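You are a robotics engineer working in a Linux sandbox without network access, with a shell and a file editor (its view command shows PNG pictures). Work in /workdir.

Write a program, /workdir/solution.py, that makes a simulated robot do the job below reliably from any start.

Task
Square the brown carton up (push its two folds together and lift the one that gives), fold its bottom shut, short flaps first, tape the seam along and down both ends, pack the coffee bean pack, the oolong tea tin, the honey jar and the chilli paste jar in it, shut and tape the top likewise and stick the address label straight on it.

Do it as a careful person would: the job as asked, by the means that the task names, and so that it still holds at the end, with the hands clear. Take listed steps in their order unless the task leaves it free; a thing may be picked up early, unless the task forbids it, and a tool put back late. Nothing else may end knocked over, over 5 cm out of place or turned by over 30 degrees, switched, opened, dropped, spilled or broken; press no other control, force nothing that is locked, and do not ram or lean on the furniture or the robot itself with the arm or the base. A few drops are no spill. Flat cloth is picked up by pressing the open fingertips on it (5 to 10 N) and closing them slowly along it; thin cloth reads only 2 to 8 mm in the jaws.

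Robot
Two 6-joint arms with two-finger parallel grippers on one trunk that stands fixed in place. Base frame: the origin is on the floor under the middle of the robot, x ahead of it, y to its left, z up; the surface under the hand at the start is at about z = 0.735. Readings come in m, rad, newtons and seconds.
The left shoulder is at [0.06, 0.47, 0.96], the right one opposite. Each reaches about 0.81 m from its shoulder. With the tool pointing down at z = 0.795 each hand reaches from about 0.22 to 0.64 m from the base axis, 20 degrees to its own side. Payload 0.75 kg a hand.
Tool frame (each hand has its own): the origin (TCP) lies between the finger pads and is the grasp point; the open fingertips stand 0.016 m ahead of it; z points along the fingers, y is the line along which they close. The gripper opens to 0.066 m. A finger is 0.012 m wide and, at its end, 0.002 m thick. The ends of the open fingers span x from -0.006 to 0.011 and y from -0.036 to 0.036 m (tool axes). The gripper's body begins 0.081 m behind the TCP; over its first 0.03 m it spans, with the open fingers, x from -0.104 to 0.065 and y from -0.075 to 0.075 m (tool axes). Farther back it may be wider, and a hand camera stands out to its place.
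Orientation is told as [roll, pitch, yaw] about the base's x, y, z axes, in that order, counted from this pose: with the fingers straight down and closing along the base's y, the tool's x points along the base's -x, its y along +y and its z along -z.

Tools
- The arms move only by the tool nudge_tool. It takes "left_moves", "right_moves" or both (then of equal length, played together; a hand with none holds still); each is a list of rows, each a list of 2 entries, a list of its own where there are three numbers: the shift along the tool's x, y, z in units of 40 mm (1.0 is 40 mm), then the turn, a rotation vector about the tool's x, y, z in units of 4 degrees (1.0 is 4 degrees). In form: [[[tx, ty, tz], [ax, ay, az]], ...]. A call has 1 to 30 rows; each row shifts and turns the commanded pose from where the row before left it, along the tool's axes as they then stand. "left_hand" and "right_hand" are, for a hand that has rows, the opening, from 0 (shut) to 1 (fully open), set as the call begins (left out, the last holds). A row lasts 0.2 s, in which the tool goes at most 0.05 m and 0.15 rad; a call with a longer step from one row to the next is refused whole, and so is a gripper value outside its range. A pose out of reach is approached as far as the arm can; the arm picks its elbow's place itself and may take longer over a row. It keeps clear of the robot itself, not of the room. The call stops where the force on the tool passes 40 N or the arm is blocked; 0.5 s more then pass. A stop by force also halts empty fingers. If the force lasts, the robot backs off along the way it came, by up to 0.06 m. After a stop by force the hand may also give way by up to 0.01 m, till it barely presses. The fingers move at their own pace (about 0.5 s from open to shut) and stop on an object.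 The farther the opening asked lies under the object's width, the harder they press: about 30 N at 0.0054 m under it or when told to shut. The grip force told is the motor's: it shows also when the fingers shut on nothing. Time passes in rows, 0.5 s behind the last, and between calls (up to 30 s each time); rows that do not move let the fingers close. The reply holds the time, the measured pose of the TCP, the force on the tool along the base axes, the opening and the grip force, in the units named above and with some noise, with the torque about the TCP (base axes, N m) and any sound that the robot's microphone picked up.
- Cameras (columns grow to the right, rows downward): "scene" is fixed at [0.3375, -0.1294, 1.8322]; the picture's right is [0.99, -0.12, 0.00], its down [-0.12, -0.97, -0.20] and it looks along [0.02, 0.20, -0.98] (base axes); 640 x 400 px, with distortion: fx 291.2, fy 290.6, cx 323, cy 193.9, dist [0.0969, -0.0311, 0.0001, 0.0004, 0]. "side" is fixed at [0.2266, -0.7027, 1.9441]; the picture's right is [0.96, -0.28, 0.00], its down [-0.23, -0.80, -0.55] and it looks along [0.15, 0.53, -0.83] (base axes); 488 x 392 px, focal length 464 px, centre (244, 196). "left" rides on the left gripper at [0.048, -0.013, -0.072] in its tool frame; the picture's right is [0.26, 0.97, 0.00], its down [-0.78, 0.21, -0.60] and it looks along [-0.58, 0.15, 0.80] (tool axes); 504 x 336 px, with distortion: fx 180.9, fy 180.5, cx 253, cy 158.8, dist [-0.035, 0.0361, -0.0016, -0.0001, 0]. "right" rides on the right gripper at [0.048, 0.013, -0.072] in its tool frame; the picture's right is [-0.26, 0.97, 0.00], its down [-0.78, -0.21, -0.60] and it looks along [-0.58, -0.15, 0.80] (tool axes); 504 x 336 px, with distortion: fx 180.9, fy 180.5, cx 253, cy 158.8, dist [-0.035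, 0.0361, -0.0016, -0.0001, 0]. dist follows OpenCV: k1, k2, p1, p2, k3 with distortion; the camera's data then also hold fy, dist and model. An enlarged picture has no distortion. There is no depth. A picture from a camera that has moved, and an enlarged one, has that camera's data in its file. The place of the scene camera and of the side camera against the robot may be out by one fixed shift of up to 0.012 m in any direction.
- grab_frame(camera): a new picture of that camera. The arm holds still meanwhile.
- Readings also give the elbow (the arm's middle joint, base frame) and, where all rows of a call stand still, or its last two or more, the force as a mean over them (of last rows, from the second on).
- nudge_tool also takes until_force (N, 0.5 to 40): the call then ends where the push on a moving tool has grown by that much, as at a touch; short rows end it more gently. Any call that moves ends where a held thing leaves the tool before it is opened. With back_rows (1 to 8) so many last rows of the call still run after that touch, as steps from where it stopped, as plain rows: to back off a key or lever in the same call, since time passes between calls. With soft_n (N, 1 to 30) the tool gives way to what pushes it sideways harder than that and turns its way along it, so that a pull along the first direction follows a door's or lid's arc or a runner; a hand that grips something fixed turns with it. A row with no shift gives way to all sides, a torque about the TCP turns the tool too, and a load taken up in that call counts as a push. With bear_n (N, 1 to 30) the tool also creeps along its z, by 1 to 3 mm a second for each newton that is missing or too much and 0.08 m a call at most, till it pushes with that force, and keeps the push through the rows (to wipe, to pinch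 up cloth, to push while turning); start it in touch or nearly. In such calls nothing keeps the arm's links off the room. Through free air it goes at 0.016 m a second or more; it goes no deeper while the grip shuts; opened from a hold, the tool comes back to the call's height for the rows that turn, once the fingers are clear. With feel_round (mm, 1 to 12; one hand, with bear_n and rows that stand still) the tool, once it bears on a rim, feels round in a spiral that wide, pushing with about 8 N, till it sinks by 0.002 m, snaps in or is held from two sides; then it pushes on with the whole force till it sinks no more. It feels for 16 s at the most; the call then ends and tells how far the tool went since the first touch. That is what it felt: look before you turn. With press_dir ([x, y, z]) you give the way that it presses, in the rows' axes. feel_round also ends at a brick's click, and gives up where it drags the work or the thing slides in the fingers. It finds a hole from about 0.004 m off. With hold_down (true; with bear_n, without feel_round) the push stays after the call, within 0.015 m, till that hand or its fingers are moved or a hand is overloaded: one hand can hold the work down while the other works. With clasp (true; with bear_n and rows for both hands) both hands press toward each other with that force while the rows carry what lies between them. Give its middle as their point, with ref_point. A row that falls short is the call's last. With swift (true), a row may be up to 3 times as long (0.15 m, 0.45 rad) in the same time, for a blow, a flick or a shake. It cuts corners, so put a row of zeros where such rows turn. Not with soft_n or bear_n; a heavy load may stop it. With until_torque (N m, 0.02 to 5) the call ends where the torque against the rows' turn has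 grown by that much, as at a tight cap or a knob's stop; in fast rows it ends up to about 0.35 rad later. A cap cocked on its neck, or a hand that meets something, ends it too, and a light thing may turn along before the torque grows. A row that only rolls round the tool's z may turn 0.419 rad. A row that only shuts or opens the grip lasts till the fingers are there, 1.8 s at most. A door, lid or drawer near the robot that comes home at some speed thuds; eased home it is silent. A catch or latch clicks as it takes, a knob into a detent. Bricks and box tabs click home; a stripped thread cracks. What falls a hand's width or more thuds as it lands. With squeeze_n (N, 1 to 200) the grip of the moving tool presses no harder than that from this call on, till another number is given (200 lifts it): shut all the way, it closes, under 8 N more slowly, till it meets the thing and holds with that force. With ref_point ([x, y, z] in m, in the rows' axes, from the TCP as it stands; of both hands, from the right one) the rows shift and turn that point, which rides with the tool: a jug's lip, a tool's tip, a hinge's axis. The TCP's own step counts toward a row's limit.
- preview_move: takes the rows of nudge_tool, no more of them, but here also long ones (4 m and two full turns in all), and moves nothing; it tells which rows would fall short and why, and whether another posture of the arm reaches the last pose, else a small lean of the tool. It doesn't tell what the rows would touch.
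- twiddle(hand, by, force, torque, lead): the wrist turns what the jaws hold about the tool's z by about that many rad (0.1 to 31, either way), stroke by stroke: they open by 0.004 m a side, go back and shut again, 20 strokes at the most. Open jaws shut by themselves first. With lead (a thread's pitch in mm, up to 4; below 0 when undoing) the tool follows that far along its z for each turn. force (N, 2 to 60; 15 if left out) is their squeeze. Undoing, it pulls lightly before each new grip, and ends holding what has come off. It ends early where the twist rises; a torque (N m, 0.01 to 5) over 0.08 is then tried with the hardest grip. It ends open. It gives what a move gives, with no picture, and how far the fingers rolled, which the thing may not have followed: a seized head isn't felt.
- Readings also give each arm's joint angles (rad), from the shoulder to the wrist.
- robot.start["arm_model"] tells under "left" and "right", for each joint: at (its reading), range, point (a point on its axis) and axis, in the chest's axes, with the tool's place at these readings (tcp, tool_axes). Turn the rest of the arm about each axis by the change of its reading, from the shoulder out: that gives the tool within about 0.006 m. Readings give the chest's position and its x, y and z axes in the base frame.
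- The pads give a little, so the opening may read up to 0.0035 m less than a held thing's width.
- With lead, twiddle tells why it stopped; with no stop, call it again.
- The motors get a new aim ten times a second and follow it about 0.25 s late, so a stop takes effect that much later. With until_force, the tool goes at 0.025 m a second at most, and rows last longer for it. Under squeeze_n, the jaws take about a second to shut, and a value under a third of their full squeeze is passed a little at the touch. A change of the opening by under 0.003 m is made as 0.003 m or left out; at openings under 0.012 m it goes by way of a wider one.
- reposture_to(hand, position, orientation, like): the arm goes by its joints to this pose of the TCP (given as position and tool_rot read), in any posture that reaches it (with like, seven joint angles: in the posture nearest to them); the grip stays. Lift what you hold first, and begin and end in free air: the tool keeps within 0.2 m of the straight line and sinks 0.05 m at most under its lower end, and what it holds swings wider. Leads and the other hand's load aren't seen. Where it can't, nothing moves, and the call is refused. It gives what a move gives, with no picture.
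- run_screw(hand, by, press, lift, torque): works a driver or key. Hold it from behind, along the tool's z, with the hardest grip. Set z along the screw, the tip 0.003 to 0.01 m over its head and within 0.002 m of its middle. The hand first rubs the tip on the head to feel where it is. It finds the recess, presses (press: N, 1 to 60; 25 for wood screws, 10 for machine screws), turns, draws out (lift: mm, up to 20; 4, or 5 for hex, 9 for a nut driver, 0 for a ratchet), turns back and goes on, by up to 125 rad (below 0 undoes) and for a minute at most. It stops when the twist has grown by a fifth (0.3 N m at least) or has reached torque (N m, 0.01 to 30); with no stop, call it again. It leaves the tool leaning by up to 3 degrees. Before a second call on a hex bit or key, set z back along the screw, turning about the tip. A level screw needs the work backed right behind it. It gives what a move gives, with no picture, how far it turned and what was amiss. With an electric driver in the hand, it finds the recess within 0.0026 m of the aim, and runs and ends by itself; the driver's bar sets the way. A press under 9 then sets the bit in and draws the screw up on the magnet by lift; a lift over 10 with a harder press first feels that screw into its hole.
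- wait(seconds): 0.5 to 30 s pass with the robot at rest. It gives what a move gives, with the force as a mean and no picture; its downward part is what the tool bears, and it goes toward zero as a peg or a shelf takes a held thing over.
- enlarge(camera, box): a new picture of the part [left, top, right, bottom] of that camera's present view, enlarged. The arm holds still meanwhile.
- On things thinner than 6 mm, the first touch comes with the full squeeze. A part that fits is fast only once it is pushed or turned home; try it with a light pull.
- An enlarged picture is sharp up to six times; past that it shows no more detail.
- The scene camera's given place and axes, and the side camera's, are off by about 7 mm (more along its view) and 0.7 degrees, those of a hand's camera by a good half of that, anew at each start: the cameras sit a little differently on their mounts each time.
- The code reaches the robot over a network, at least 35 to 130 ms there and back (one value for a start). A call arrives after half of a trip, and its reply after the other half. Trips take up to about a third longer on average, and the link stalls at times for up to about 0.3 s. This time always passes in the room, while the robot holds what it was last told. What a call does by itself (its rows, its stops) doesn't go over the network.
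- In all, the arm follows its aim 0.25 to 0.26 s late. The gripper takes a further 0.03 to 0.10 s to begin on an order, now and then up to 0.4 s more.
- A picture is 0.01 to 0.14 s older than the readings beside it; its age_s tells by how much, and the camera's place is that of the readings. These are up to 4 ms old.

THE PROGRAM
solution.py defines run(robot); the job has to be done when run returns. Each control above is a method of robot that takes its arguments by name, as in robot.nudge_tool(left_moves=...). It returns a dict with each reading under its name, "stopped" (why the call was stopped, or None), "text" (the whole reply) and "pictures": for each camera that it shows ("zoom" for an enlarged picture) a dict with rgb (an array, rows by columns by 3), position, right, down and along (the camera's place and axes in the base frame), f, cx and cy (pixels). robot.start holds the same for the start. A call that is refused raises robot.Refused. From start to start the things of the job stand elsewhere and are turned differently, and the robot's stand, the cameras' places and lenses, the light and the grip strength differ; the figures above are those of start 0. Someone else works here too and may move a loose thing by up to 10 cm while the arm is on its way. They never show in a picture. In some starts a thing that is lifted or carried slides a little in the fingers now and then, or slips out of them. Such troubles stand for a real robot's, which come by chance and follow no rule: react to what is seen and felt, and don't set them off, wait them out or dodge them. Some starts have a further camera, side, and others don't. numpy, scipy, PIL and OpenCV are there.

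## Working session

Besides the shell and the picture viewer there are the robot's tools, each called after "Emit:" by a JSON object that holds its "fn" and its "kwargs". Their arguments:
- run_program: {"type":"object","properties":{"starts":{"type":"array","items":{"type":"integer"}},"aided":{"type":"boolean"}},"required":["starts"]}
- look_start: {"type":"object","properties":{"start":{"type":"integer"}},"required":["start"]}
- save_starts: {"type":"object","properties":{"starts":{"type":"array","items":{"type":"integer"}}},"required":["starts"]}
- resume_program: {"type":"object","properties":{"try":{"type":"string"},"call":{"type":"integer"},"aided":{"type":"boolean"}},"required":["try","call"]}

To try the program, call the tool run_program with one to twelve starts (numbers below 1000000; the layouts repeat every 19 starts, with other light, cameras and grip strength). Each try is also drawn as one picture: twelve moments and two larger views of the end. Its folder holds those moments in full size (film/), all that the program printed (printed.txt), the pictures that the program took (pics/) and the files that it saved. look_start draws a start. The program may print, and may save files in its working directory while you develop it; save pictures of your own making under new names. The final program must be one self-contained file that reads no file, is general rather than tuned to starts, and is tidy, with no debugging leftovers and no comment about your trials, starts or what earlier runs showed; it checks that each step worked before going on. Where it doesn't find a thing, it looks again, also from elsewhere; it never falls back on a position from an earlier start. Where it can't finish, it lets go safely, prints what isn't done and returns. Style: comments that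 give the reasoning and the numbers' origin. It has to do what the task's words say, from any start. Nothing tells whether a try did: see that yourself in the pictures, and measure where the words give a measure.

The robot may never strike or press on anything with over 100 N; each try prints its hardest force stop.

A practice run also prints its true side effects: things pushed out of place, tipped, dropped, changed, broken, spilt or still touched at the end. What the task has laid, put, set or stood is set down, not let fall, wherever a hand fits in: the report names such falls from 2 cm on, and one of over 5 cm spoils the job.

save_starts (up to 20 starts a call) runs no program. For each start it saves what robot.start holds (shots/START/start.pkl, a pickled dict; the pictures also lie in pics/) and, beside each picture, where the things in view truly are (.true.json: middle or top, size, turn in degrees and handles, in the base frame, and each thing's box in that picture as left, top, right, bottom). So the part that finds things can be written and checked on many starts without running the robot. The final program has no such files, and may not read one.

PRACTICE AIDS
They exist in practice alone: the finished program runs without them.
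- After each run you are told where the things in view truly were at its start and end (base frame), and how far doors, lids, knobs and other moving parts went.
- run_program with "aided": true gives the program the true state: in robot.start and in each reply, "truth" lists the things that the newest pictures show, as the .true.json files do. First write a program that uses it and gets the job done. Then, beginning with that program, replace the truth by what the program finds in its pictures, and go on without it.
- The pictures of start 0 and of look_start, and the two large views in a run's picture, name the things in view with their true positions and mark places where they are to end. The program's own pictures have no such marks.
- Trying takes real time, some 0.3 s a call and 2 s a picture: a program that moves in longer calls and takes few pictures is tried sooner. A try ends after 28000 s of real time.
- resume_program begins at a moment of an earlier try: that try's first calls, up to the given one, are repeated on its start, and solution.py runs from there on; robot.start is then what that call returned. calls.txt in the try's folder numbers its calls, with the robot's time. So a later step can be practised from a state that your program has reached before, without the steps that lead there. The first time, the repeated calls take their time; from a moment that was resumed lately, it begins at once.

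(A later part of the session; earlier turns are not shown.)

Emit:
{"fn": "run_program", "kwargs": {"starts": [0,10,13,16,6,9], "aided": true}}

```text
start 0: the program ran to its end; ended at 344 s after 210 calls; force stops 0; side effects: none; picture: runs/093_start0/film.png
truly, at the start (base frame, m): brown carton middle [0.418, 0.085, 0.737], turned -91.0 degrees; coffee bean pack middle [0.379, 0.392, 0.779], turned 102.0 degrees; brown carton inside top [0.373, 0.085, 0.813], turned -91.0 degrees; oolong tea tin middle [0.36, 0.48, 0.776], turned 102.0 degrees; honey jar middle [0.467, 0.41, 0.771], turned 102.0 degrees; chilli paste jar middle [0.448, 0.498, 0.765], turned 102.0 degrees; address label middle [0.444, -0.406, 0.81], turned -90.0 degrees; flat produce tray middle [0.413, 0.445, 0.742], turned 102.0 degrees; brown carton back bottom flap middle [0.327, -0.064, 0.746], turned to 0.0 degrees (shut 90.0, open 0.0); brown carton front bottom flap middle [0.329, 0.086, 0.737], turned to 0.0 degrees (shut 90.0, open 0.0); brown carton back wall middle [0.416, -0.065, 0.746], turned to 178.0 degrees (shut 90.0, open 0.0); brown carton left bottom flap middle [0.334, 0.121, 0.743], turned to 0.0 degrees (shut 90.0, open 0.0); brown carton left wall middle [0.419, 0.12, 0.743], turned to 2.0 degrees (shut 90.0, open 0.0); brown carton back top flap middle [0.504, -0.067, 0.746], turned to 0.0 degrees (shut 90.0, open 0.0); brown carton front top flap middle [0.507, 0.083, 0.737], turned to 0.0 degrees (shut 90.0, open 0.0); brown carton left top flap middle [0.504, 0.118, 0.743], turned to 0.0 degrees (shut 90.0, open 0.0)
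truly, at the end (base frame, m): brown carton middle [0.419, 0.095, 0.737], turned -92.0 degrees; coffee bean pack middle [0.379, 0.392, 0.779], turned 102.0 degrees; brown carton inside top [0.374, 0.097, 0.813], turned -92.0 degrees; oolong tea tin middle [0.36, 0.48, 0.776], turned 102.0 degrees; honey jar middle [0.467, 0.41, 0.771], turned 102.0 degrees; chilli paste jar middle [0.448, 0.498, 0.765], turned 102.0 degrees; address label middle [0.444, -0.406, 0.81], turned -90.0 degrees
truly, parts that move: brown carton back bottom flap turns from 90 (shut) to 0 (open) degrees: 0 at the start, 0 to 0 on the way, 0 at the end; brown carton front bottom flap turns from 90 (shut) to 0 (open) degrees: 0 at the start, 0 to 0 on the way, 0 at the end; brown carton back wall turns from 90 (shut) to 0 (open) degrees: 178 at the start, 157.2 to 178 on the way, 170.1 at the end; brown carton left bottom flap turns from 90 (shut) to 0 (open) degrees: 0 at the start, 0 to 0 on the way, -0 at the end; brown carton left wall turns from 90 (shut) to 0 (open) degrees: 2 at the start, 2 to 22.8 on the way, 9.9 at the end; brown carton back top flap turns from 90 (shut) to 0 (open) degrees: 0 at the start, 0 to 0 on the way, 0 at the end; brown carton front top flap turns from 90 (shut) to 0 (open) degrees: 0 at the start, 0 to 0.1 on the way, 0.1 at the end; brown carton left top flap turns from 90 (shut) to 0 (open) degrees: 0 at the start, 0 to 0 on the way, -0 at the end

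start 10: the program ran to its end; ended at 394 s after 216 calls; force stops 0; side effects: none; picture: runs/093_start10/film.png
truly, at the start (base frame, m): brown carton middle [0.445, 0.179, 0.737], turned -90.0 degrees; coffee bean pack middle [0.494, 0.545, 0.779], turned -129.0 degrees; brown carton inside top [0.4, 0.179, 0.813], turned -90.0 degrees; oolong tea tin middle [0.437, 0.476, 0.776], turned -129.0 degrees; honey jar middle [0.425, 0.602, 0.771], turned -129.0 degrees; chilli paste jar middle [0.368, 0.533, 0.765], turned -129.0 degrees; address label middle [0.444, -0.306, 0.81], turned -90.0 degrees; brown carton back bottom flap middle [0.356, 0.029, 0.746], turned to 0.0 degrees (shut 90.0, open 0.0); brown carton back wall middle [0.445, 0.029, 0.746], turned to 178.0 degrees (shut 90.0, open 0.0); brown carton front bottom flap middle [0.356, 0.179, 0.737], turned to 0.0 degrees (shut 90.0, open 0.0); brown carton left bottom flap middle [0.36, 0.214, 0.743], turned to 0.0 degrees (shut 90.0, open 0.0); brown carton back top flap middle [0.534, 0.029, 0.746], turned to 0.0 degrees (shut 90.0, open 0.0); red tape gun middle [0.476, -0.171, 0.764], turned 0.0 degrees; brown carton left wall middle [0.445, 0.214, 0.743], turned to 2.0 degrees (shut 90.0, open 0.0); brown carton front top flap middle [0.534, 0.179, 0.737], turned to 0.0 degrees (shut 90.0, open 0.0); brown carton left top flap middle [0.53, 0.214, 0.743], turned to 0.0 degrees (shut 90.0, open 0.0)
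truly, at the end (base frame, m): brown carton middle [0.441, 0.17, 0.737], turned -86.0 degrees; coffee bean pack middle [0.494, 0.545, 0.779], turned -129.0 degrees; brown carton inside top [0.397, 0.167, 0.813], turned -86.0 degrees; oolong tea tin middle [0.437, 0.476, 0.776], turned -129.0 degrees; honey jar middle [0.425, 0.602, 0.771], turned -129.0 degrees; chilli paste jar middle [0.368, 0.533, 0.765], turned -129.0 degrees; address label middle [0.444, -0.306, 0.81], turned -90.0 degrees
truly, parts that move: brown carton back bottom flap turns from 90 (shut) to 0 (open) degrees: 0 at the start, 0 to 0 on the way, 0 at the end; brown carton back wall turns from 90 (shut) to 0 (open) degrees: 178 at the start, 159.9 to 178 on the way, 170.1 at the end; brown carton front bottom flap turns from 90 (shut) to 0 (open) degrees: 0 at the start, 0 to 0.6 on the way, 0.5 at the end; brown carton left bottom flap turns from 90 (shut) to 0 (open) degrees: 0 at the start, 0 to 0 on the way, -0 at the end; brown carton back top flap turns from 90 (shut) to 0 (open) degrees: 0 at the start, 0 to 0.1 on the way, 0.1 at the end; brown carton left wall turns from 90 (shut) to 0 (open) degrees: 2 at the start, 2 to 20.1 on the way, 9.9 at the end; brown carton front top flap turns from 90 (shut) to 0 (open) degrees: 0 at the start, 0 to 0.7 on the way, 0.4 at the end; brown carton left top flap turns from 90 (shut) to 0 (open) degrees: 0 at the start, 0 to 0 on the way, 0 at the end

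start 13: the program ran to its end; ended at 344 s after 196 calls; force stops 0; side effects: none; picture: runs/093_start13/film.png
truly, at the start (base frame, m): brown carton middle [0.378, 0.239, 0.737], turned -93.0 degrees; coffee bean pack middle [0.33, 0.616, 0.779], turned -11.0 degrees; brown carton inside top [0.334, 0.241, 0.813], turned -93.0 degrees; oolong tea tin middle [0.419, 0.599, 0.776], turned -11.0 degrees; honey jar middle [0.313, 0.527, 0.771], turned -11.0 degrees; chilli paste jar middle [0.402, 0.51, 0.765], turned -11.0 degrees; address label middle [0.394, -0.256, 0.81], turned -90.0 degrees; brown carton back wall middle [0.371, 0.089, 0.746], turned to 178.0 degrees (shut 90.0, open 0.0); red tape gun middle [0.422, -0.106, 0.764], turned -2.0 degrees; brown carton back bottom flap middle [0.282, 0.093, 0.746], turned to 0.0 degrees (shut 90.0, open 0.0); brown carton back top flap middle [0.46, 0.085, 0.746], turned to 0.0 degrees (shut 90.0, open 0.0); label feeder middle [0.42, -0.256, 0.772], turned -90.0 degrees; brown carton front bottom flap middle [0.289, 0.243, 0.737], turned to 0.0 degrees (shut 90.0, open 0.0); flat produce tray middle [0.366, 0.563, 0.742], turned -11.0 degrees; brown carton front top flap middle [0.467, 0.234, 0.737], turned to 0.0 degrees (shut 90.0, open 0.0); brown carton left wall middle [0.38, 0.274, 0.743], turned to 2.0 degrees (shut 90.0, open 0.0)
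truly, at the end (base frame, m): brown carton middle [0.372, 0.26, 0.737], turned -92.0 degrees; coffee bean pack middle [0.33, 0.616, 0.779], turned -11.0 degrees; brown carton inside top [0.328, 0.262, 0.813], turned -92.0 degrees; oolong tea tin middle [0.419, 0.599, 0.776], turned -11.0 degrees; honey jar middle [0.313, 0.527, 0.771], turned -11.0 degrees; chilli paste jar middle [0.402, 0.51, 0.765], turned -11.0 degrees; address label middle [0.394, -0.256, 0.81], turned -90.0 degrees
truly, parts that move: brown carton back wall turns from 90 (shut) to 0 (open) degrees: 178 at the start, 158.5 to 178 on the way, 170.8 at the end; brown carton back bottom flap turns from 90 (shut) to 0 (open) degrees: 0 at the start, 0 to 0 on the way, 0 at the end; brown carton back top flap turns from 90 (shut) to 0 (open) degrees: 0 at the start, 0 to 0 on the way, 0 at the end; brown carton front bottom flap turns from 90 (shut) to 0 (open) degrees: 0 at the start, 0 to 0 on the way, 0 at the end; brown carton front top flap turns from 90 (shut) to 0 (open) degrees: 0 at the start, 0 to 0 on the way, 0 at the end; brown carton left wall turns from 90 (shut) to 0 (open) degrees: 2 at the start, 2 to 21.5 on the way, 9.2 at the end; brown carton left bottom flap turns from 90 (shut) to 0 (open) degrees: 0 at the start, 0 to 0 on the way, -0 at the end; brown carton left top flap turns from 90 (shut) to 0 (open) degrees: 0 at the start, 0 to 0 on the way, -0 at the end

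start 16: the program ran to its end; ended at 361 s after 191 calls; force stops 0; side effects: none; picture: runs/093_start16/film.png
truly, at the start (base frame, m): brown carton middle [0.42, 0.117, 0.737], turned -93.0 degrees; coffee bean pack middle [0.439, 0.409, 0.779], turned 16.0 degrees; brown carton inside top [0.375, 0.12, 0.813], turned -93.0 degrees; oolong tea tin middle [0.526, 0.434, 0.776], turned 16.0 degrees; honey jar middle [0.464, 0.322, 0.771], turned 16.0 degrees; chilli paste jar middle [0.551, 0.347, 0.765], turned 16.0 degrees; address label middle [0.444, -0.356, 0.81], turned -90.0 degrees; brown carton back bottom flap middle [0.323, -0.027, 0.746], turned to 0.0 degrees (shut 90.0, open 0.0); brown carton left bottom flap middle [0.337, 0.157, 0.743], turned to 0.0 degrees (shut 90.0, open 0.0); brown carton back wall middle [0.412, -0.032, 0.746], turned to 178.0 degrees (shut 90.0, open 0.0); brown carton left wall middle [0.422, 0.153, 0.743], turned to 2.0 degrees (shut 90.0, open 0.0); brown carton front bottom flap middle [0.331, 0.122, 0.737], turned to 0.0 degrees (shut 90.0, open 0.0); flat produce tray middle [0.495, 0.378, 0.742], turned 16.0 degrees; brown carton left top flap middle [0.506, 0.148, 0.743], turned to 0.0 degrees (shut 90.0, open 0.0); brown carton back top flap middle [0.5, -0.037, 0.746], turned to 0.0 degrees (shut 90.0, open 0.0); brown carton front top flap middle [0.508, 0.113, 0.737], turned to 0.0 degrees (shut 90.0, open 0.0)
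truly, at the end (base frame, m): brown carton middle [0.4, 0.128, 0.737], turned -84.0 degrees; coffee bean pack middle [0.439, 0.409, 0.779], turned 16.0 degrees; brown carton inside top [0.356, 0.123, 0.813], turned -84.0 degrees; oolong tea tin middle [0.526, 0.434, 0.776], turned 16.0 degrees; honey jar middle [0.464, 0.322, 0.771], turned 16.0 degrees; chilli paste jar middle [0.551, 0.347, 0.765], turned 16.0 degrees; address label middle [0.444, -0.356, 0.81], turned -90.0 degrees
truly, parts that move: brown carton back bottom flap turns from 90 (shut) to 0 (open) degrees: 0 at the start, 0 to 0 on the way, 0 at the end; brown carton left bottom flap turns from 90 (shut) to 0 (open) degrees: 0 at the start, 0 to 0 on the way, -0 at the end; brown carton back wall turns from 90 (shut) to 0 (open) degrees: 178 at the start, 159.2 to 178 on the way, 170.9 at the end; brown carton left wall turns from 90 (shut) to 0 (open) degrees: 2 at the start, 2 to 20.8 on the way, 9.1 at the end; brown carton front bottom flap turns from 90 (shut) to 0 (open) degrees: 0 at the start, 0 to 0.4 on the way, 0.1 at the end; brown carton left top flap turns from 90 (shut) to 0 (open) degrees: 0 at the start, 0 to 0 on the way, 0 at the end; brown carton back top flap turns from 90 (shut) to 0 (open) degrees: 0 at the start, 0 to 0 on the way, 0 at the end; brown carton front top flap turns from 90 (shut) to 0 (open) degrees: 0 at the start, 0 to 0 on the way, 0 at the end

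start 6: the program ran to its end; ended at 371 s after 206 calls; force stops 7, the hardest at 48 N; side effects: none; picture: runs/093_start6/film.png
truly, at the start (base frame, m): brown carton middle [0.445, 0.229, 0.737], turned -90.0 degrees; coffee bean pack middle [0.482, 0.45, 0.779], turned -158.0 degrees; brown carton inside top [0.4, 0.229, 0.813], turned -90.0 degrees; oolong tea tin middle [0.399, 0.417, 0.776], turned -158.0 degrees; honey jar middle [0.449, 0.533, 0.771], turned -158.0 degrees; chilli paste jar middle [0.366, 0.5, 0.765], turned -158.0 degrees; address label middle [0.444, -0.256, 0.81], turned -90.0 degrees; flat produce tray middle [0.424, 0.475, 0.742], turned -158.0 degrees; label feeder middle [0.47, -0.256, 0.772], turned -90.0 degrees; brown carton left bottom flap middle [0.36, 0.264, 0.743], turned to 0.0 degrees (shut 90.0, open 0.0); brown carton left wall middle [0.445, 0.264, 0.743], turned to 2.0 degrees (shut 90.0, open 0.0); brown carton front bottom flap middle [0.356, 0.229, 0.737], turned to 0.0 degrees (shut 90.0, open 0.0); brown carton left top flap middle [0.53, 0.264, 0.743], turned to 0.0 degrees (shut 90.0, open 0.0)
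truly, at the end (base frame, m): brown carton middle [0.379, 0.191, 0.737], turned -73.0 degrees; coffee bean pack middle [0.482, 0.45, 0.779], turned -158.0 degrees; brown carton inside top [0.337, 0.178, 0.814], turned -73.0 degrees; oolong tea tin middle [0.399, 0.417, 0.776], turned -158.0 degrees; honey jar middle [0.449, 0.533, 0.771], turned -158.0 degrees; chilli paste jar middle [0.366, 0.5, 0.765], turned -158.0 degrees; address label middle [0.444, -0.256, 0.81], turned -90.0 degrees
truly, parts that move: brown carton left bottom flap turns from 90 (shut) to 0 (open) degrees: 0 at the start, 0 to 0.1 on the way, 0.1 at the end; brown carton left wall turns from 90 (shut) to 0 (open) degrees: 2 at the start, 2 to 2.6 on the way, 2 at the end; brown carton front bottom flap turns from 90 (shut) to 0 (open) degrees: 0 at the start, 0 to 0 on the way, 0 at the end; brown carton left top flap turns from 90 (shut) to 0 (open) degrees: 0 at the start, 0 to 0 on the way, 0 at the end; brown carton front top flap turns from 90 (shut) to 0 (open) degrees: 0 at the start, 0 to 0 on the way, -0 at the end; brown carton back wall turns from 90 (shut) to 0 (open) degrees: 178 at the start, 177.3 to 178 on the way, 178 at the end; brown carton back bottom flap turns from 90 (shut) to 0 (open) degrees: 0 at the start, 0 to 0 on the way, 0 at the end; brown carton back top flap turns from 90 (shut) to 0 (open) degrees: 0 at the start, 0 to 0 on the way, 0 at the end

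start 9: the program ran to its end; ended at 367 s after 213 calls; force stops 0; side effects: none; picture: runs/093_start9/film.png
truly, at the start (base frame, m): brown carton middle [0.475, 0.043, 0.737], turned -84.0 degrees; coffee bean pack middle [0.486, 0.291, 0.779], turned 117.0 degrees; brown carton inside top [0.431, 0.038, 0.813], turned -84.0 degrees; oolong tea tin middle [0.445, 0.371, 0.776], turned 117.0 degrees; honey jar middle [0.566, 0.332, 0.771], turned 117.0 degrees; chilli paste jar middle [0.525, 0.412, 0.765], turned 117.0 degrees; address label middle [0.494, -0.456, 0.81], turned -90.0 degrees; flat produce tray middle [0.505, 0.351, 0.742], turned 117.0 degrees; brown carton left bottom flap middle [0.387, 0.069, 0.743], turned to 0.0 degrees (shut 90.0, open 0.0); brown carton left wall middle [0.472, 0.078, 0.743], turned to 2.0 degrees (shut 90.0, open 0.0); brown carton back bottom flap middle [0.402, -0.116, 0.746], turned to 0.0 degrees (shut 90.0, open 0.0); brown carton left top flap middle [0.556, 0.086, 0.743], turned to 0.0 degrees (shut 90.0, open 0.0); brown carton front bottom flap middle [0.387, 0.034, 0.737], turned to 0.0 degrees (shut 90.0, open 0.0); brown carton front top flap middle [0.564, 0.052, 0.737], turned to 0.0 degrees (shut 90.0, open 0.0); brown carton back wall middle [0.491, -0.106, 0.746], turned to 178.0 degrees (shut 90.0, open 0.0); brown carton back top flap middle [0.579, -0.097, 0.746], turned to 0.0 degrees (shut 90.0, open 0.0)
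truly, at the end (base frame, m): brown carton middle [0.485, 0.054, 0.737], turned -87.0 degrees; coffee bean pack middle [0.486, 0.291, 0.779], turned 117.0 degrees; brown carton inside top [0.441, 0.052, 0.813], turned -87.0 degrees; oolong tea tin middle [0.445, 0.371, 0.776], turned 117.0 degrees; honey jar middle [0.566, 0.332, 0.771], turned 117.0 degrees; chilli paste jar middle [0.525, 0.412, 0.765], turned 117.0 degrees; address label middle [0.494, -0.456, 0.81], turned -90.0 degrees
truly, parts that move: brown carton left bottom flap turns from 90 (shut) to 0 (open) degrees: 0 at the start, 0 to 0 on the way, -0 at the end; brown carton left wall turns from 90 (shut) to 0 (open) degrees: 2 at the start, 2 to 22.5 on the way, 10.3 at the end; brown carton back bottom flap turns from 90 (shut) to 0 (open) degrees: 0 at the start, 0 to 0 on the way, 0 at the end; brown carton left top flap turns from 90 (shut) to 0 (open) degrees: 0 at the start, 0 to 0 on the way, -0 at the end; brown carton front bottom flap turns from 90 (shut) to 0 (open) degrees: 0 at the start, 0 to 0.1 on the way, 0 at the end; brown carton front top flap turns from 90 (shut) to 0 (open) degrees: 0 at the start, 0 to 0 on the way, 0 at the end; brown carton back wall turns from 90 (shut) to 0 (open) degrees: 178 at the start, 157.5 to 178 on the way, 169.7 at the end; brown carton back top flap turns from 90 (shut) to 0 (open) degrees: 0 at the start, 0 to 0 on the way, 0 at the end
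```

```bash
cd /workdir && for s in 0 10 13 16 6 9; do echo == $s; sed -n '/STEP square/,$p' runs/093_start$s/log.txt | grep -v "^CK\|CHOICE.* 1.0 \|LOOK" | sed 's/up \[0 0 0 0\] low \[0 0 0 0\]//; s/array//g' | cut -c1-170 | head -${N:-22}; done
```

```text
== 0
STEP square
   FLAT 366.7 [ 0.1 -0.2] [([1.1, 2.7, 1.3]), ([ 1.4, -6.1, -1.6])]
   SPAN 363.5 [([ 4.1, 13.9,  1.1]), ([  5.9, -22. ,  -8.5])] [([-1.5, 16.2, 11.5]), ([ -1.9, -18.6,   0.2])]
   > #36 20: [0.369 0.012 0.758] yaw 0.8 tilt 91 skew 75  [ 5 13  1] [  6 -22 -10] [0.066, 0.066]
   FLAT 366.6 [-0.4 -1.4] [([1.8, 5.3, 1.5]), ([ 1.2, -3.4, -1. ])]
   SPAN 362.5 [([ 5.3, 14.9,  1.3]), ([  6.9, -19.6,  -4.2])] [([-2. , 13.4, 10. ]), ([ -2.8, -15.5,   0. ])]
   > #60 20: [0.368 0.018 0.762] yaw 0.1 tilt 91 skew 72  [ 6 14  1] [  7 -19  -5] [0.066, 0.066]
   FLAT 365.9 [-0.6  0.2] [([3.4, 1.7, 3.9]), ([ 1.5, -6.3, -1.6])]
   SPAN 361.4 [([ 8.6, 13.3,  4.2]), ([  8.8, -20.2,  -3.9])] [([-2.8, 16.2, 14.5]), ([ -2.6, -17.7,   2.1])]
   > #89 20: [0.369 0.018 0.764] yaw -0.3 tilt 91 skew 71  [ 9 12  4] [  9 -20  -5] [0.066, 0.066]
   FLAT 366.2 [-0.3 -0.3] [([3. , 5. , 1.4]), ([ 1.4, -3.3, -1.4])]
   SPAN 361.0 [([ 7.2, 15.9,  1. ]), ([  8.5, -16.7,  -2.3])] [([-2.6, 16.8, 11.9]), ([ -2.2, -14.7,   0.5])]
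   > #110 20: [0.369 0.022 0.764] yaw -0.6 tilt 91 skew 70  [ 8 15  1] [  9 -17  -3] [0.066, 0.066]
   FLAT 364.3 [ 0.  -1.4] [([2.3, 4.2, 1. ]), ([-2.3, -2. , -2.1])]
   SPAN 357.6 [([ 6.6, 15.2,  0.8]), ([  4.9, -14.1,  -2.4])] [([-2.2, 13. ,  8.4]), ([ -1.6, -11.7,   0.8])]
   > #132 20: [0.368 0.024 0.767] yaw -1.3 tilt 91 skew 68  [ 7 14  1] [  5 -14  -3] [0.066, 0.066]
   !! MOVED carton [0.013 0.009]
   CARTON [0.363 0.026 0.752] yaw -1.6 tilt 90 skew 80  off [ 1  1 12]
   FLAT 364.4 [-0.5 -0.4] [([1.2, 4.5, 1.6]), ([-2.7, -1.9, -2.8])]
   SPAN 356.3 [([ 4.7, 15.6,  1.4]), ([  7.4, -12. ,   0.5])] [([-3.5, 15.2,  9.1]), ([ -4.1, -13.7,   1.5])]
   > #160 20: [0.369 0.026 0.769] yaw 0.4 tilt 91 skew 67  [ 6 14  1] [  7 -12   0] [0.066, 0.066]
   FLAT 365.9 [-0.6 -0.7] [([4.9, 4. , 1.8]), ([ 1.6, -3.9, -2.3])]
== 10
STEP square
   FLAT 367.5 [-0.  -0.8] [([3. , 3.9, 1.4]), ([ 1.3, -5.6, -2.6])]
   SPAN 367.2 [([ 7. , 15.7,  1.1]), ([ 11.7, -24.1, -11.2])] [([-5.3, 17. , 11.8]), ([ -0.7, -18.5,  -0.6])]
   > #33 20: [0.404 0.097 0.759] yaw 1.2 tilt 90 skew 88  [ 8 15  1] [ 12 -24 -13] [0.066, 0.066]
   FLAT 363.0 [ 0.1 -1.7] [([3.4, 3.8, 1.3]), ([ 2.8, -1.2,  5.6])]
   SPAN 330.7 [([4.1, 1.9, 1.3]), ([ 0.7, -0.2,  0.5])] [([1.8, 2.1, 8. ]), ([ 0. , -0.7, -2.3])]
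   > #52 20: [0.4   0.082 0.742] yaw 0.8 tilt 90 skew 88  [4 2 1] [1 0 0] [0.0656, 0.066]
   FLAT 367.1 [ 0.1 -0. ] [([0.8, 2.7, 1.2]), ([ 1.5, -6.5, -0.6])]
   SPAN 363.8 [([ 5.6, 13.5,  1. ]), ([ 10. , -22.4,  -7.6])] [([-1.4, 14.3,  5.9]), ([ -0.5, -15.4,  -1.9])]
   > #77 20: [0.406 0.074 0.758] yaw 2.5 tilt 91 skew 75  [ 6 13  1] [ 10 -22  -9] [0.066, 0.066]
   CHOICE squeeze the folds 0.89 (0, -0.03, 1)
   FLAT 366.5 [ 0. -1.] [([4.3, 1.8, 1.6]), ([ 2.4, -6.8, -2.1])]
   SPAN 361.7 [([ 8.8, 13.5,  1.1]), ([ 13. , -19.6,  -0.7])] [([ 0.6, 14. ,  3.3]), ([ -1.3, -15.7,   0.8])]
   > #98 20: [0.408 0.078 0.765] yaw 2.7 tilt 91 skew 70  [10 12  1] [ 13 -19  -2] [0.066, 0.066]
   CHOICE squeeze the folds 0.73 (0, -0.03, 1)
   FLAT 366.2 [ 0.2 -1.6] [([5.8, 2.5, 1.2]), ([ 2.5, -6. , -2.9])]
   SPAN 360.8 [([ 8.8, 13.4,  1.1]), ([ 11.6, -19. ,  -1.3])] [([-0.5, 15.2,  6.8]), ([ -2.2, -13.7,   1.5])]
   > #118 20: [0.406 0.078 0.764] yaw 4.5 tilt 91 skew 70  [ 9 12  1] [ 12 -19  -2] [0.066, 0.066]
   CHOICE squeeze the folds 0.35 (0, -0.03, -1)
   !! MOVED carton [0.013 0.017]
   CARTON [0.397 0.082 0.752] yaw 3.5 tilt 90 skew 80  off [-2  3 13]
   CHOICE squeeze the folds 0.79 (0, -0.03, 1)
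== 13
STEP square
   FLAT 366.6 [-0.4 -1.7] [([3.7, 3. , 1.6]), ([ 3.4, -5.6, -0.1])]
   SPAN 363.0 [([ 5.7, 15.4,  1.2]), ([ 10.1, -20.5, -10.8])] [([-5.3, 18.2, 14.3]), ([ -1.2, -20.1,   0.1])]
   > #32 20: [0.33  0.165 0.758] yaw -1.7 tilt 90 skew 76  [ 6 14  1] [ 10 -20 -12] [0.066, 0.0661]
   FLAT 366.0 [-0.6 -2.8] [([7.1, 4. , 1.7]), ([ 3.3, -3.9, -1.2])]
   SPAN 362.0 [([ 8.4, 16.4,  1.3]), ([ 12.6, -17.9,  -5.2])] [([-5. , 19.5, 16.5]), ([ -1.9, -17.6,   1.6])]
   > #50 20: [0.33  0.171 0.762] yaw -1.5 tilt 90 skew 73  [ 9 15  1] [ 13 -18  -6] [0.066, 0.0661]
   FLAT 365.5 [-0.5 -1.3] [([4.6, 3.6, 2.9]), ([ 1.9, -4. , -2.9])]
   SPAN 359.9 [([ 6.3, 16.3,  1.4]), ([ 11.1, -15.8,  -5.3])] [([-5.9, 19.7, 17.2]), ([ -2.7, -16.5,   1.9])]
   > #74 20: [0.328 0.175 0.765] yaw -1.7 tilt 90 skew 71  [ 7 15  1] [ 12 -16  -6] [0.066, 0.0661]
   FLAT 365.9 [-0.2 -1.7] [([4. , 2.9, 1.5]), ([ 2.2, -5. , -0.9])]
   SPAN 361.1 [([ 5.6, 15.3,  1.2]), ([ 10.9, -18.1,  -5.9])] [([-7.3, 19.7, 19.2]), ([ -3.6, -19.9,   2.9])]
   > #93 20: [0.327 0.175 0.763] yaw -1.3 tilt 90 skew 72  [ 6 14  1] [ 11 -18  -7] [0.0658, 0.0661]
   !! MOVED carton [0.012 0.017]
   CARTON [0.321 0.179 0.751] yaw -2.5 tilt 90 skew 81  off [-3  2 12]
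   FLAT 365.7 [-0.3 -1.8] [([5. , 2.8, 1.9]), ([ 2.9, -4.9, -2.2])]
   SPAN 360.8 [([ 7.4, 15.1,  1.1]), ([ 11.9, -18.1,  -6.4])] [([-4.3, 17.5,  8.3]), ([ -1.5, -20.7,   2.6])]
   > #117 20: [0.327 0.178 0.763] yaw -1.6 tilt 90 skew 72  [ 8 14  1] [ 13 -18  -8] [0.066, 0.0661]
   !! MOVED carton [0.013 0.019]
   CARTON [0.32  0.182 0.752] yaw -2.9 tilt 90 skew 81  off [-3  2 12]
   FLAT 365.4 [-0.2 -1.7] [([3.4, 2.7, 1.3]), ([ 2.2, -4.7, -2.4])]
   SPAN 360.6 [([ 5.4, 15. ,  1. ]), ([ 11.5, -18. ,  -5.1])] [([-3.7, 15.6,  8.2]), ([ -3.1, -18.4,   1.3])]
== 16
STEP square
   FLAT 367.0 [ 0.7 -1.2] [([1.6, 3.1, 1.1]), ([ 1.6, -6. ,  0. ])]
   SPAN 363.0 [([ 4.2, 13.5,  1.1]), ([ 10.4, -21.6,  -6.9])] [([-3.8, 17.5, 15.4]), ([ -0.1, -17. ,   0.2])]
   > #43 20: [0.36  0.048 0.759] yaw 3.9 tilt 90 skew 75  [ 5 12  1] [ 11 -21  -8] [0.066, 0.066]
   FLAT 366.0 [ 0.7 -2.2] [([2.5, 3. , 1.4]), ([ 1.1, -5.2, -1.2])]
   SPAN 360.8 [([ 4.6, 13.2,  1.3]), ([  9.1, -19.6,  -4.1])] [([-4.1, 15.6,  9.9]), ([ -1.1, -16.3,   1.8])]
   > #63 20: [0.361 0.037 0.764] yaw 4.4 tilt 90 skew 71  [ 5 12  1] [ 10 -19  -5] [0.066, 0.066]
   FLAT 366.4 [ 0.7 -0.7] [([2.2, 3. , 1.6]), ([ 2.5, -5.5, -1. ])]
   SPAN 360.9 [([ 4.2, 13.2,  1.2]), ([ 10.6, -19.2,  -3.4])] [([-4.4, 16.6, 10.9]), ([ -0.8, -16. ,   0.7])]
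   > #82 20: [0.361 0.038 0.764] yaw 5.4 tilt 90 skew 71  [ 5 12  1] [ 11 -19  -4] [0.066, 0.066]
   FLAT 366.1 [ 0.7 -1.2] [([1.4, 2.7, 1.5]), ([ 0.5, -5.5, -1.4])]
   SPAN 360.0 [([ 3.1, 12.5,  1.3]), ([  9.1, -19.1,  -3.4])] [([-3.4, 16.1, 16.3]), ([ -0.5, -14.7,   1.4])]
   > #105 20: [0.361 0.04  0.765] yaw 5.8 tilt 90 skew 70  [ 4 12  1] [ 10 -19  -4] [0.066, 0.066]
   FLAT 365.6 [ 0.8 -2. ] [([2.3, 2. , 1.4]), ([ 1.5, -5.8, -1.4])]
   SPAN 359.3 [([ 4.4, 11.8,  1.1]), ([ 10.2, -19.1,  -2.6])] [([-3. , 14.6,  9. ]), ([ -0.7, -15.4,   0.8])]
   > #125 20: [0.362 0.041 0.766] yaw 6.8 tilt 90 skew 70  [ 5 11  1] [ 10 -19  -3] [0.066, 0.066]
   CHOICE squeeze the folds 0.76 (0, -0.03, 1)
   FLAT 365.7 [ 0.6 -1.3] [([3.6, 1.9, 1.6]), ([ 3. , -6. , -0.7])]
   SPAN 360.3 [([ 5.1, 12.2,  1.2]), ([ 10. , -19.6,  -2.2])] [([-3.6, 16.1, 12.3]), ([  0.1, -15.7,   0.8])]
   > #143 20: [0.362 0.043 0.765] yaw 7.4 tilt 90 skew 70  [ 6 11  1] [ 11 -19  -3] [0.066, 0.066]
   CHOICE squeeze the folds 0.69 (0, -0.03, 1)
   !! MOVED carton [0.012 0.007]
== 6
STEP square
   FLAT 368.2 [-1.5 -2. ] [([3.2, 7.9, 1.5]), ([ 2.3, -2.8,  0.8])]
#53 t=95.3 l [0.313 0.279 0.765] e[ 2 18  1] r[0.6 0.5 2.8] F[-1.5  1.4  7.7] w0.0652 0.0 q[ 0.23  0.35  2.44  1.26  0.59 -1.32]
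#53 t=95.3 r [0.393 0.001 0.807] e[  9 -21 -34] r[-0.6 -0.1 -0. ] F[1.6 0.7 0.7] w0.0659 0.1 q[0.88 0.87 1.19 0.22 0.92 0.52]
   !! ['square', 'squeeze', 'play'] ['stopped in row 3 (left hand): the force on the tool passed its limit at 46 N (the readings are from after the stop); the commanded p
   SPAN 367.4 [([0., 0., 0.]), ([0., 0., 0.])] [([-1.5,  1.4,  7.7]), ([1.6, 0.7, 0.7])]
   > #54 20: [0.347 0.127 0.745] yaw 12.0 tilt 91 skew 88  [0 0 0] [0 0 0] [0.0652, 0.0659]
   CHOICE squeeze the folds 0.92 (0.015, -0.03, 1)
   FLAT 368.2 [-1.5 -3.2] [([0.4, 6.9, 1.1]), ([ 1.6, -3.3, -0.8])]
#75 t=133.0 l [0.312 0.278 0.765] e[-1 17  1] r[0.5 0.6 2.2] F[-0.6  0.2  7.2] w0.0652 0.0 q[ 0.23  0.34  2.45  1.27  0.59 -1.32]
#75 t=133.0 r [ 0.392 -0.     0.806] e[  7 -22 -38] r[-0.9 -0.  -0. ] F[ 1.4 -0.3  0.3] w0.0659 0.2 q[0.88 0.87 1.21 0.22 0.9  0.51]
   !! ['square', 'squeeze', 'play'] ['stopped in row 3 (left hand): the force on the tool passed its limit at 47 N (the readings are from after the stop); the commanded p
   SPAN 367.5 [([0., 0., 0.]), ([0., 0., 0.])] [([-0.6,  0.2,  7.2]), ([ 1.4, -0.3,  0.3])]
   > #76 20: [0.345 0.125 0.743] yaw 11.8 tilt 91 skew 88  [0 0 0] [0 0 0] [0.0652, 0.0659]
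   CHOICE squeeze the folds 0.59 (0, -0.03, 1)
   FLAT 365.3 [-1.4 -1.7] [([0.8, 4.6, 1.2]), ([ 3.9, -2.2,  3.8])]
#97 t=171.3 l [0.312 0.272 0.765] e[-1 15  1] r[0.4 0.2 1.4] F[-0.8  0.9  6.3] w0.0652 0.0 q[ 0.26  0.35  2.44  1.29  0.59 -1.32]
#97 t=171.3 r [ 0.395 -0.005  0.807] e[  5 -13 -31] r[ 0.1 -0.4  0.2] F[1.2 1.6 0.4] w0.0659 0.0 q[0.88 0.86 1.2  0.23 0.91 0.5 ]
   !! ['square', 'squeeze', 'play'] ['stopped in row 4 (left hand): the force on the tool passed its limit at 48 N (the readings are from after the stop); the commanded p
   SPAN 354.8 [([0., 0., 0.]), ([0., 0., 0.])] [([-0.8,  0.9,  6.3]), ([1.2, 1.6, 0.4])]
   > #98 20: [0.348 0.117 0.741] yaw 12.3 tilt 91 skew 88  [0 0 0] [0 0 0] [0.0652, 0.0659]
   CHOICE squeeze the folds 0.19 (0, -0.03, 1)
== 9
STEP square
   CHOICE squeeze the folds 0.95 (0, -0.03, 1)
   FLAT 367.2 [ 0.2 -1.3] [([1.5, 2.3, 1. ]), ([ 3.1, -6.8,  0.3])]
   SPAN 362.3 [([ 6.4, 12.3,  1.1]), ([  9.8, -21.7,  -3.2])] [([ 0.2, 11.6,  6.7]), ([ -1.8, -14.7,  -0.8])]
   > #47 20: [ 0.428 -0.04   0.761] yaw 4.3 tilt 90 skew 74  [ 7 12  1] [ 10 -22  -4] [0.0659, 0.0659]
   CHOICE squeeze the folds 0.8 (0, -0.03, 1)
   FLAT 365.7 [-0.  -2.4] [([3.3, 1.2, 4.4]), ([ 0.8, -6.8, -2.4])]
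   SPAN 360.7 [([ 8.4, 11.8,  4.2]), ([  8.7, -21.1,  -1.4])] [([-0.4, 13.5, 10.9]), ([ -2.1, -15. ,   0.7])]
   > #68 20: [ 0.43  -0.038  0.765] yaw 4.4 tilt 90 skew 70  [ 9 11  4] [  9 -21  -2] [0.0659, 0.0659]
   CHOICE squeeze the folds 0.74 (0.015, -0.03, 1)
   !! MOVED carton [0.012 0.007]
   CARTON [ 0.423 -0.031  0.751] yaw 3.9 tilt 90 skew 82  off [-2  3 11]
   CHOICE squeeze the folds 0.97 (0.015, -0.03, 1)
   FLAT 366.6 [-0.1 -1. ] [([3. , 2.3, 3.9]), ([ 2. , -6.5, -0.6])]
   SPAN 360.9 [([ 8.1, 12.2,  4.2]), ([  9.4, -20.6,  -1.3])] [([-0.8, 14.2, 10.6]), ([ -1.1, -15.5,   1.6])]
   > #91 20: [ 0.429 -0.034  0.765] yaw 4.5 tilt 90 skew 70  [ 9 12  4] [ 10 -20  -2] [0.0659, 0.0659]
   CHOICE squeeze the folds 0.22 (0, -0.03, 1)
   FLAT 366.5 [ 0.1 -1.3] [([1.8, 4.5, 1.2]), ([-0.3, -4.3, -0.7])]
   SPAN 360.2 [([ 6.7, 13.7,  1.1]), ([  6.7, -18.1,  -0.7])] [([-0.4,  9.6,  2.3]), ([ -1.4, -12.7,  -0.5])]
   > #109 20: [ 0.433 -0.044  0.766] yaw 4.2 tilt 90 skew 70  [ 7 13  1] [  7 -18  -1] [0.0659, 0.0659]
   CHOICE squeeze the folds 0.07 (0, -0.03, 1)
   !! MOVED carton [0.013 0.009]
```

```bash
cd /workdir && sed -n '/STEP square/,$p' runs/093_start0/log.txt | cut -c1-150 | head -14; sed -n 30,48p runs/093_start0/calls.txt | tr '\n' ';'; grep -n "def play" -A3 src/d_steps.py
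```

```text
STEP square
   LOOK carton 0.98 [0.4149 0.0143 0.74  ] moved [-0. -0.  0.] err [-0.7 -1.2  0.1]
   LOOK carton 0.98 [0.4152 0.0141 0.74  ] moved [ 0. -0.  0.] err [-0.4 -1.4  0.2]
   CHOICE squeeze the folds 1.0 (0, -0.03, 1)
   FLAT 366.7 [ 0.1 -0.2] [array([1.1, 2.7, 1.3]), array([ 1.4, -6.1, -1.6])]
   SPAN 363.5 [array([ 4.1, 13.9,  1.1]), array([  5.9, -22. ,  -8.5])] [array([-1.5, 16.2, 11.5]), array([ -1.9, -18.6,   0.2])]
   > #36 20: [0.369 0.012 0.758] yaw 0.8 tilt 91 skew 75 up [0 0 0 0] low [0 0 0 0] [ 5 13  1] [  6 -22 -10] [0.066, 0.066]
   CHOICE park 1.0 0.8
   CHOICE park 1.0 0.8
   LOOK carton 0.98 [0.4144 0.0169 0.74  ] moved [-1.  3.  0.] err [ 0.9 -0.6  0.2]
   LOOK carton 0.98 [0.4137 0.0176 0.74  ] moved [-1.  1.  0.] err [0.1 0.1 0.2]
   CHOICE squeeze the folds 1.0 (0, 0, 1)
   FLAT 366.6 [-0.4 -1.4] [array([1.8, 5.3, 1.5]), array([ 1.2, -3.4, -1. ])]
   SPAN 362.5 [array([ 5.3, 14.9,  1.3]), array([  6.9, -19.6,  -4.2])] [array([-2. , 13.4, 10. ]), array([ -2.8, -15.5,   0. ])]
30 36.3 s nudge_tool;31 37.5 s nudge_tool;32 38.4 s nudge_tool;33 39.6 s nudge_tool;34 40.7 s nudge_tool;35 43.2 s nudge_tool;36 43.3 s enlarge;37 49.9 s nudge_tool;38 54.1 s nudge_tool;39 58.4 s nudge_tool;40 58.5 s grab_frame;41 58.5 s enlarge;42 59.1 s grab_frame;43 59.1 s enlarge;44 64.1 s nudge_tool;45 68.8 s nudge_tool;46 68.8 s enlarge;47 69.8 s nudge_tool;48 70.8 s nudge_tool;87:    def play(self, routes, first, last=None, **how):
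88-        return self.rig.move({hand: route[first:last] for hand, route in routes.items()}, **how)
89-
90-    def park(self, *hands):
```

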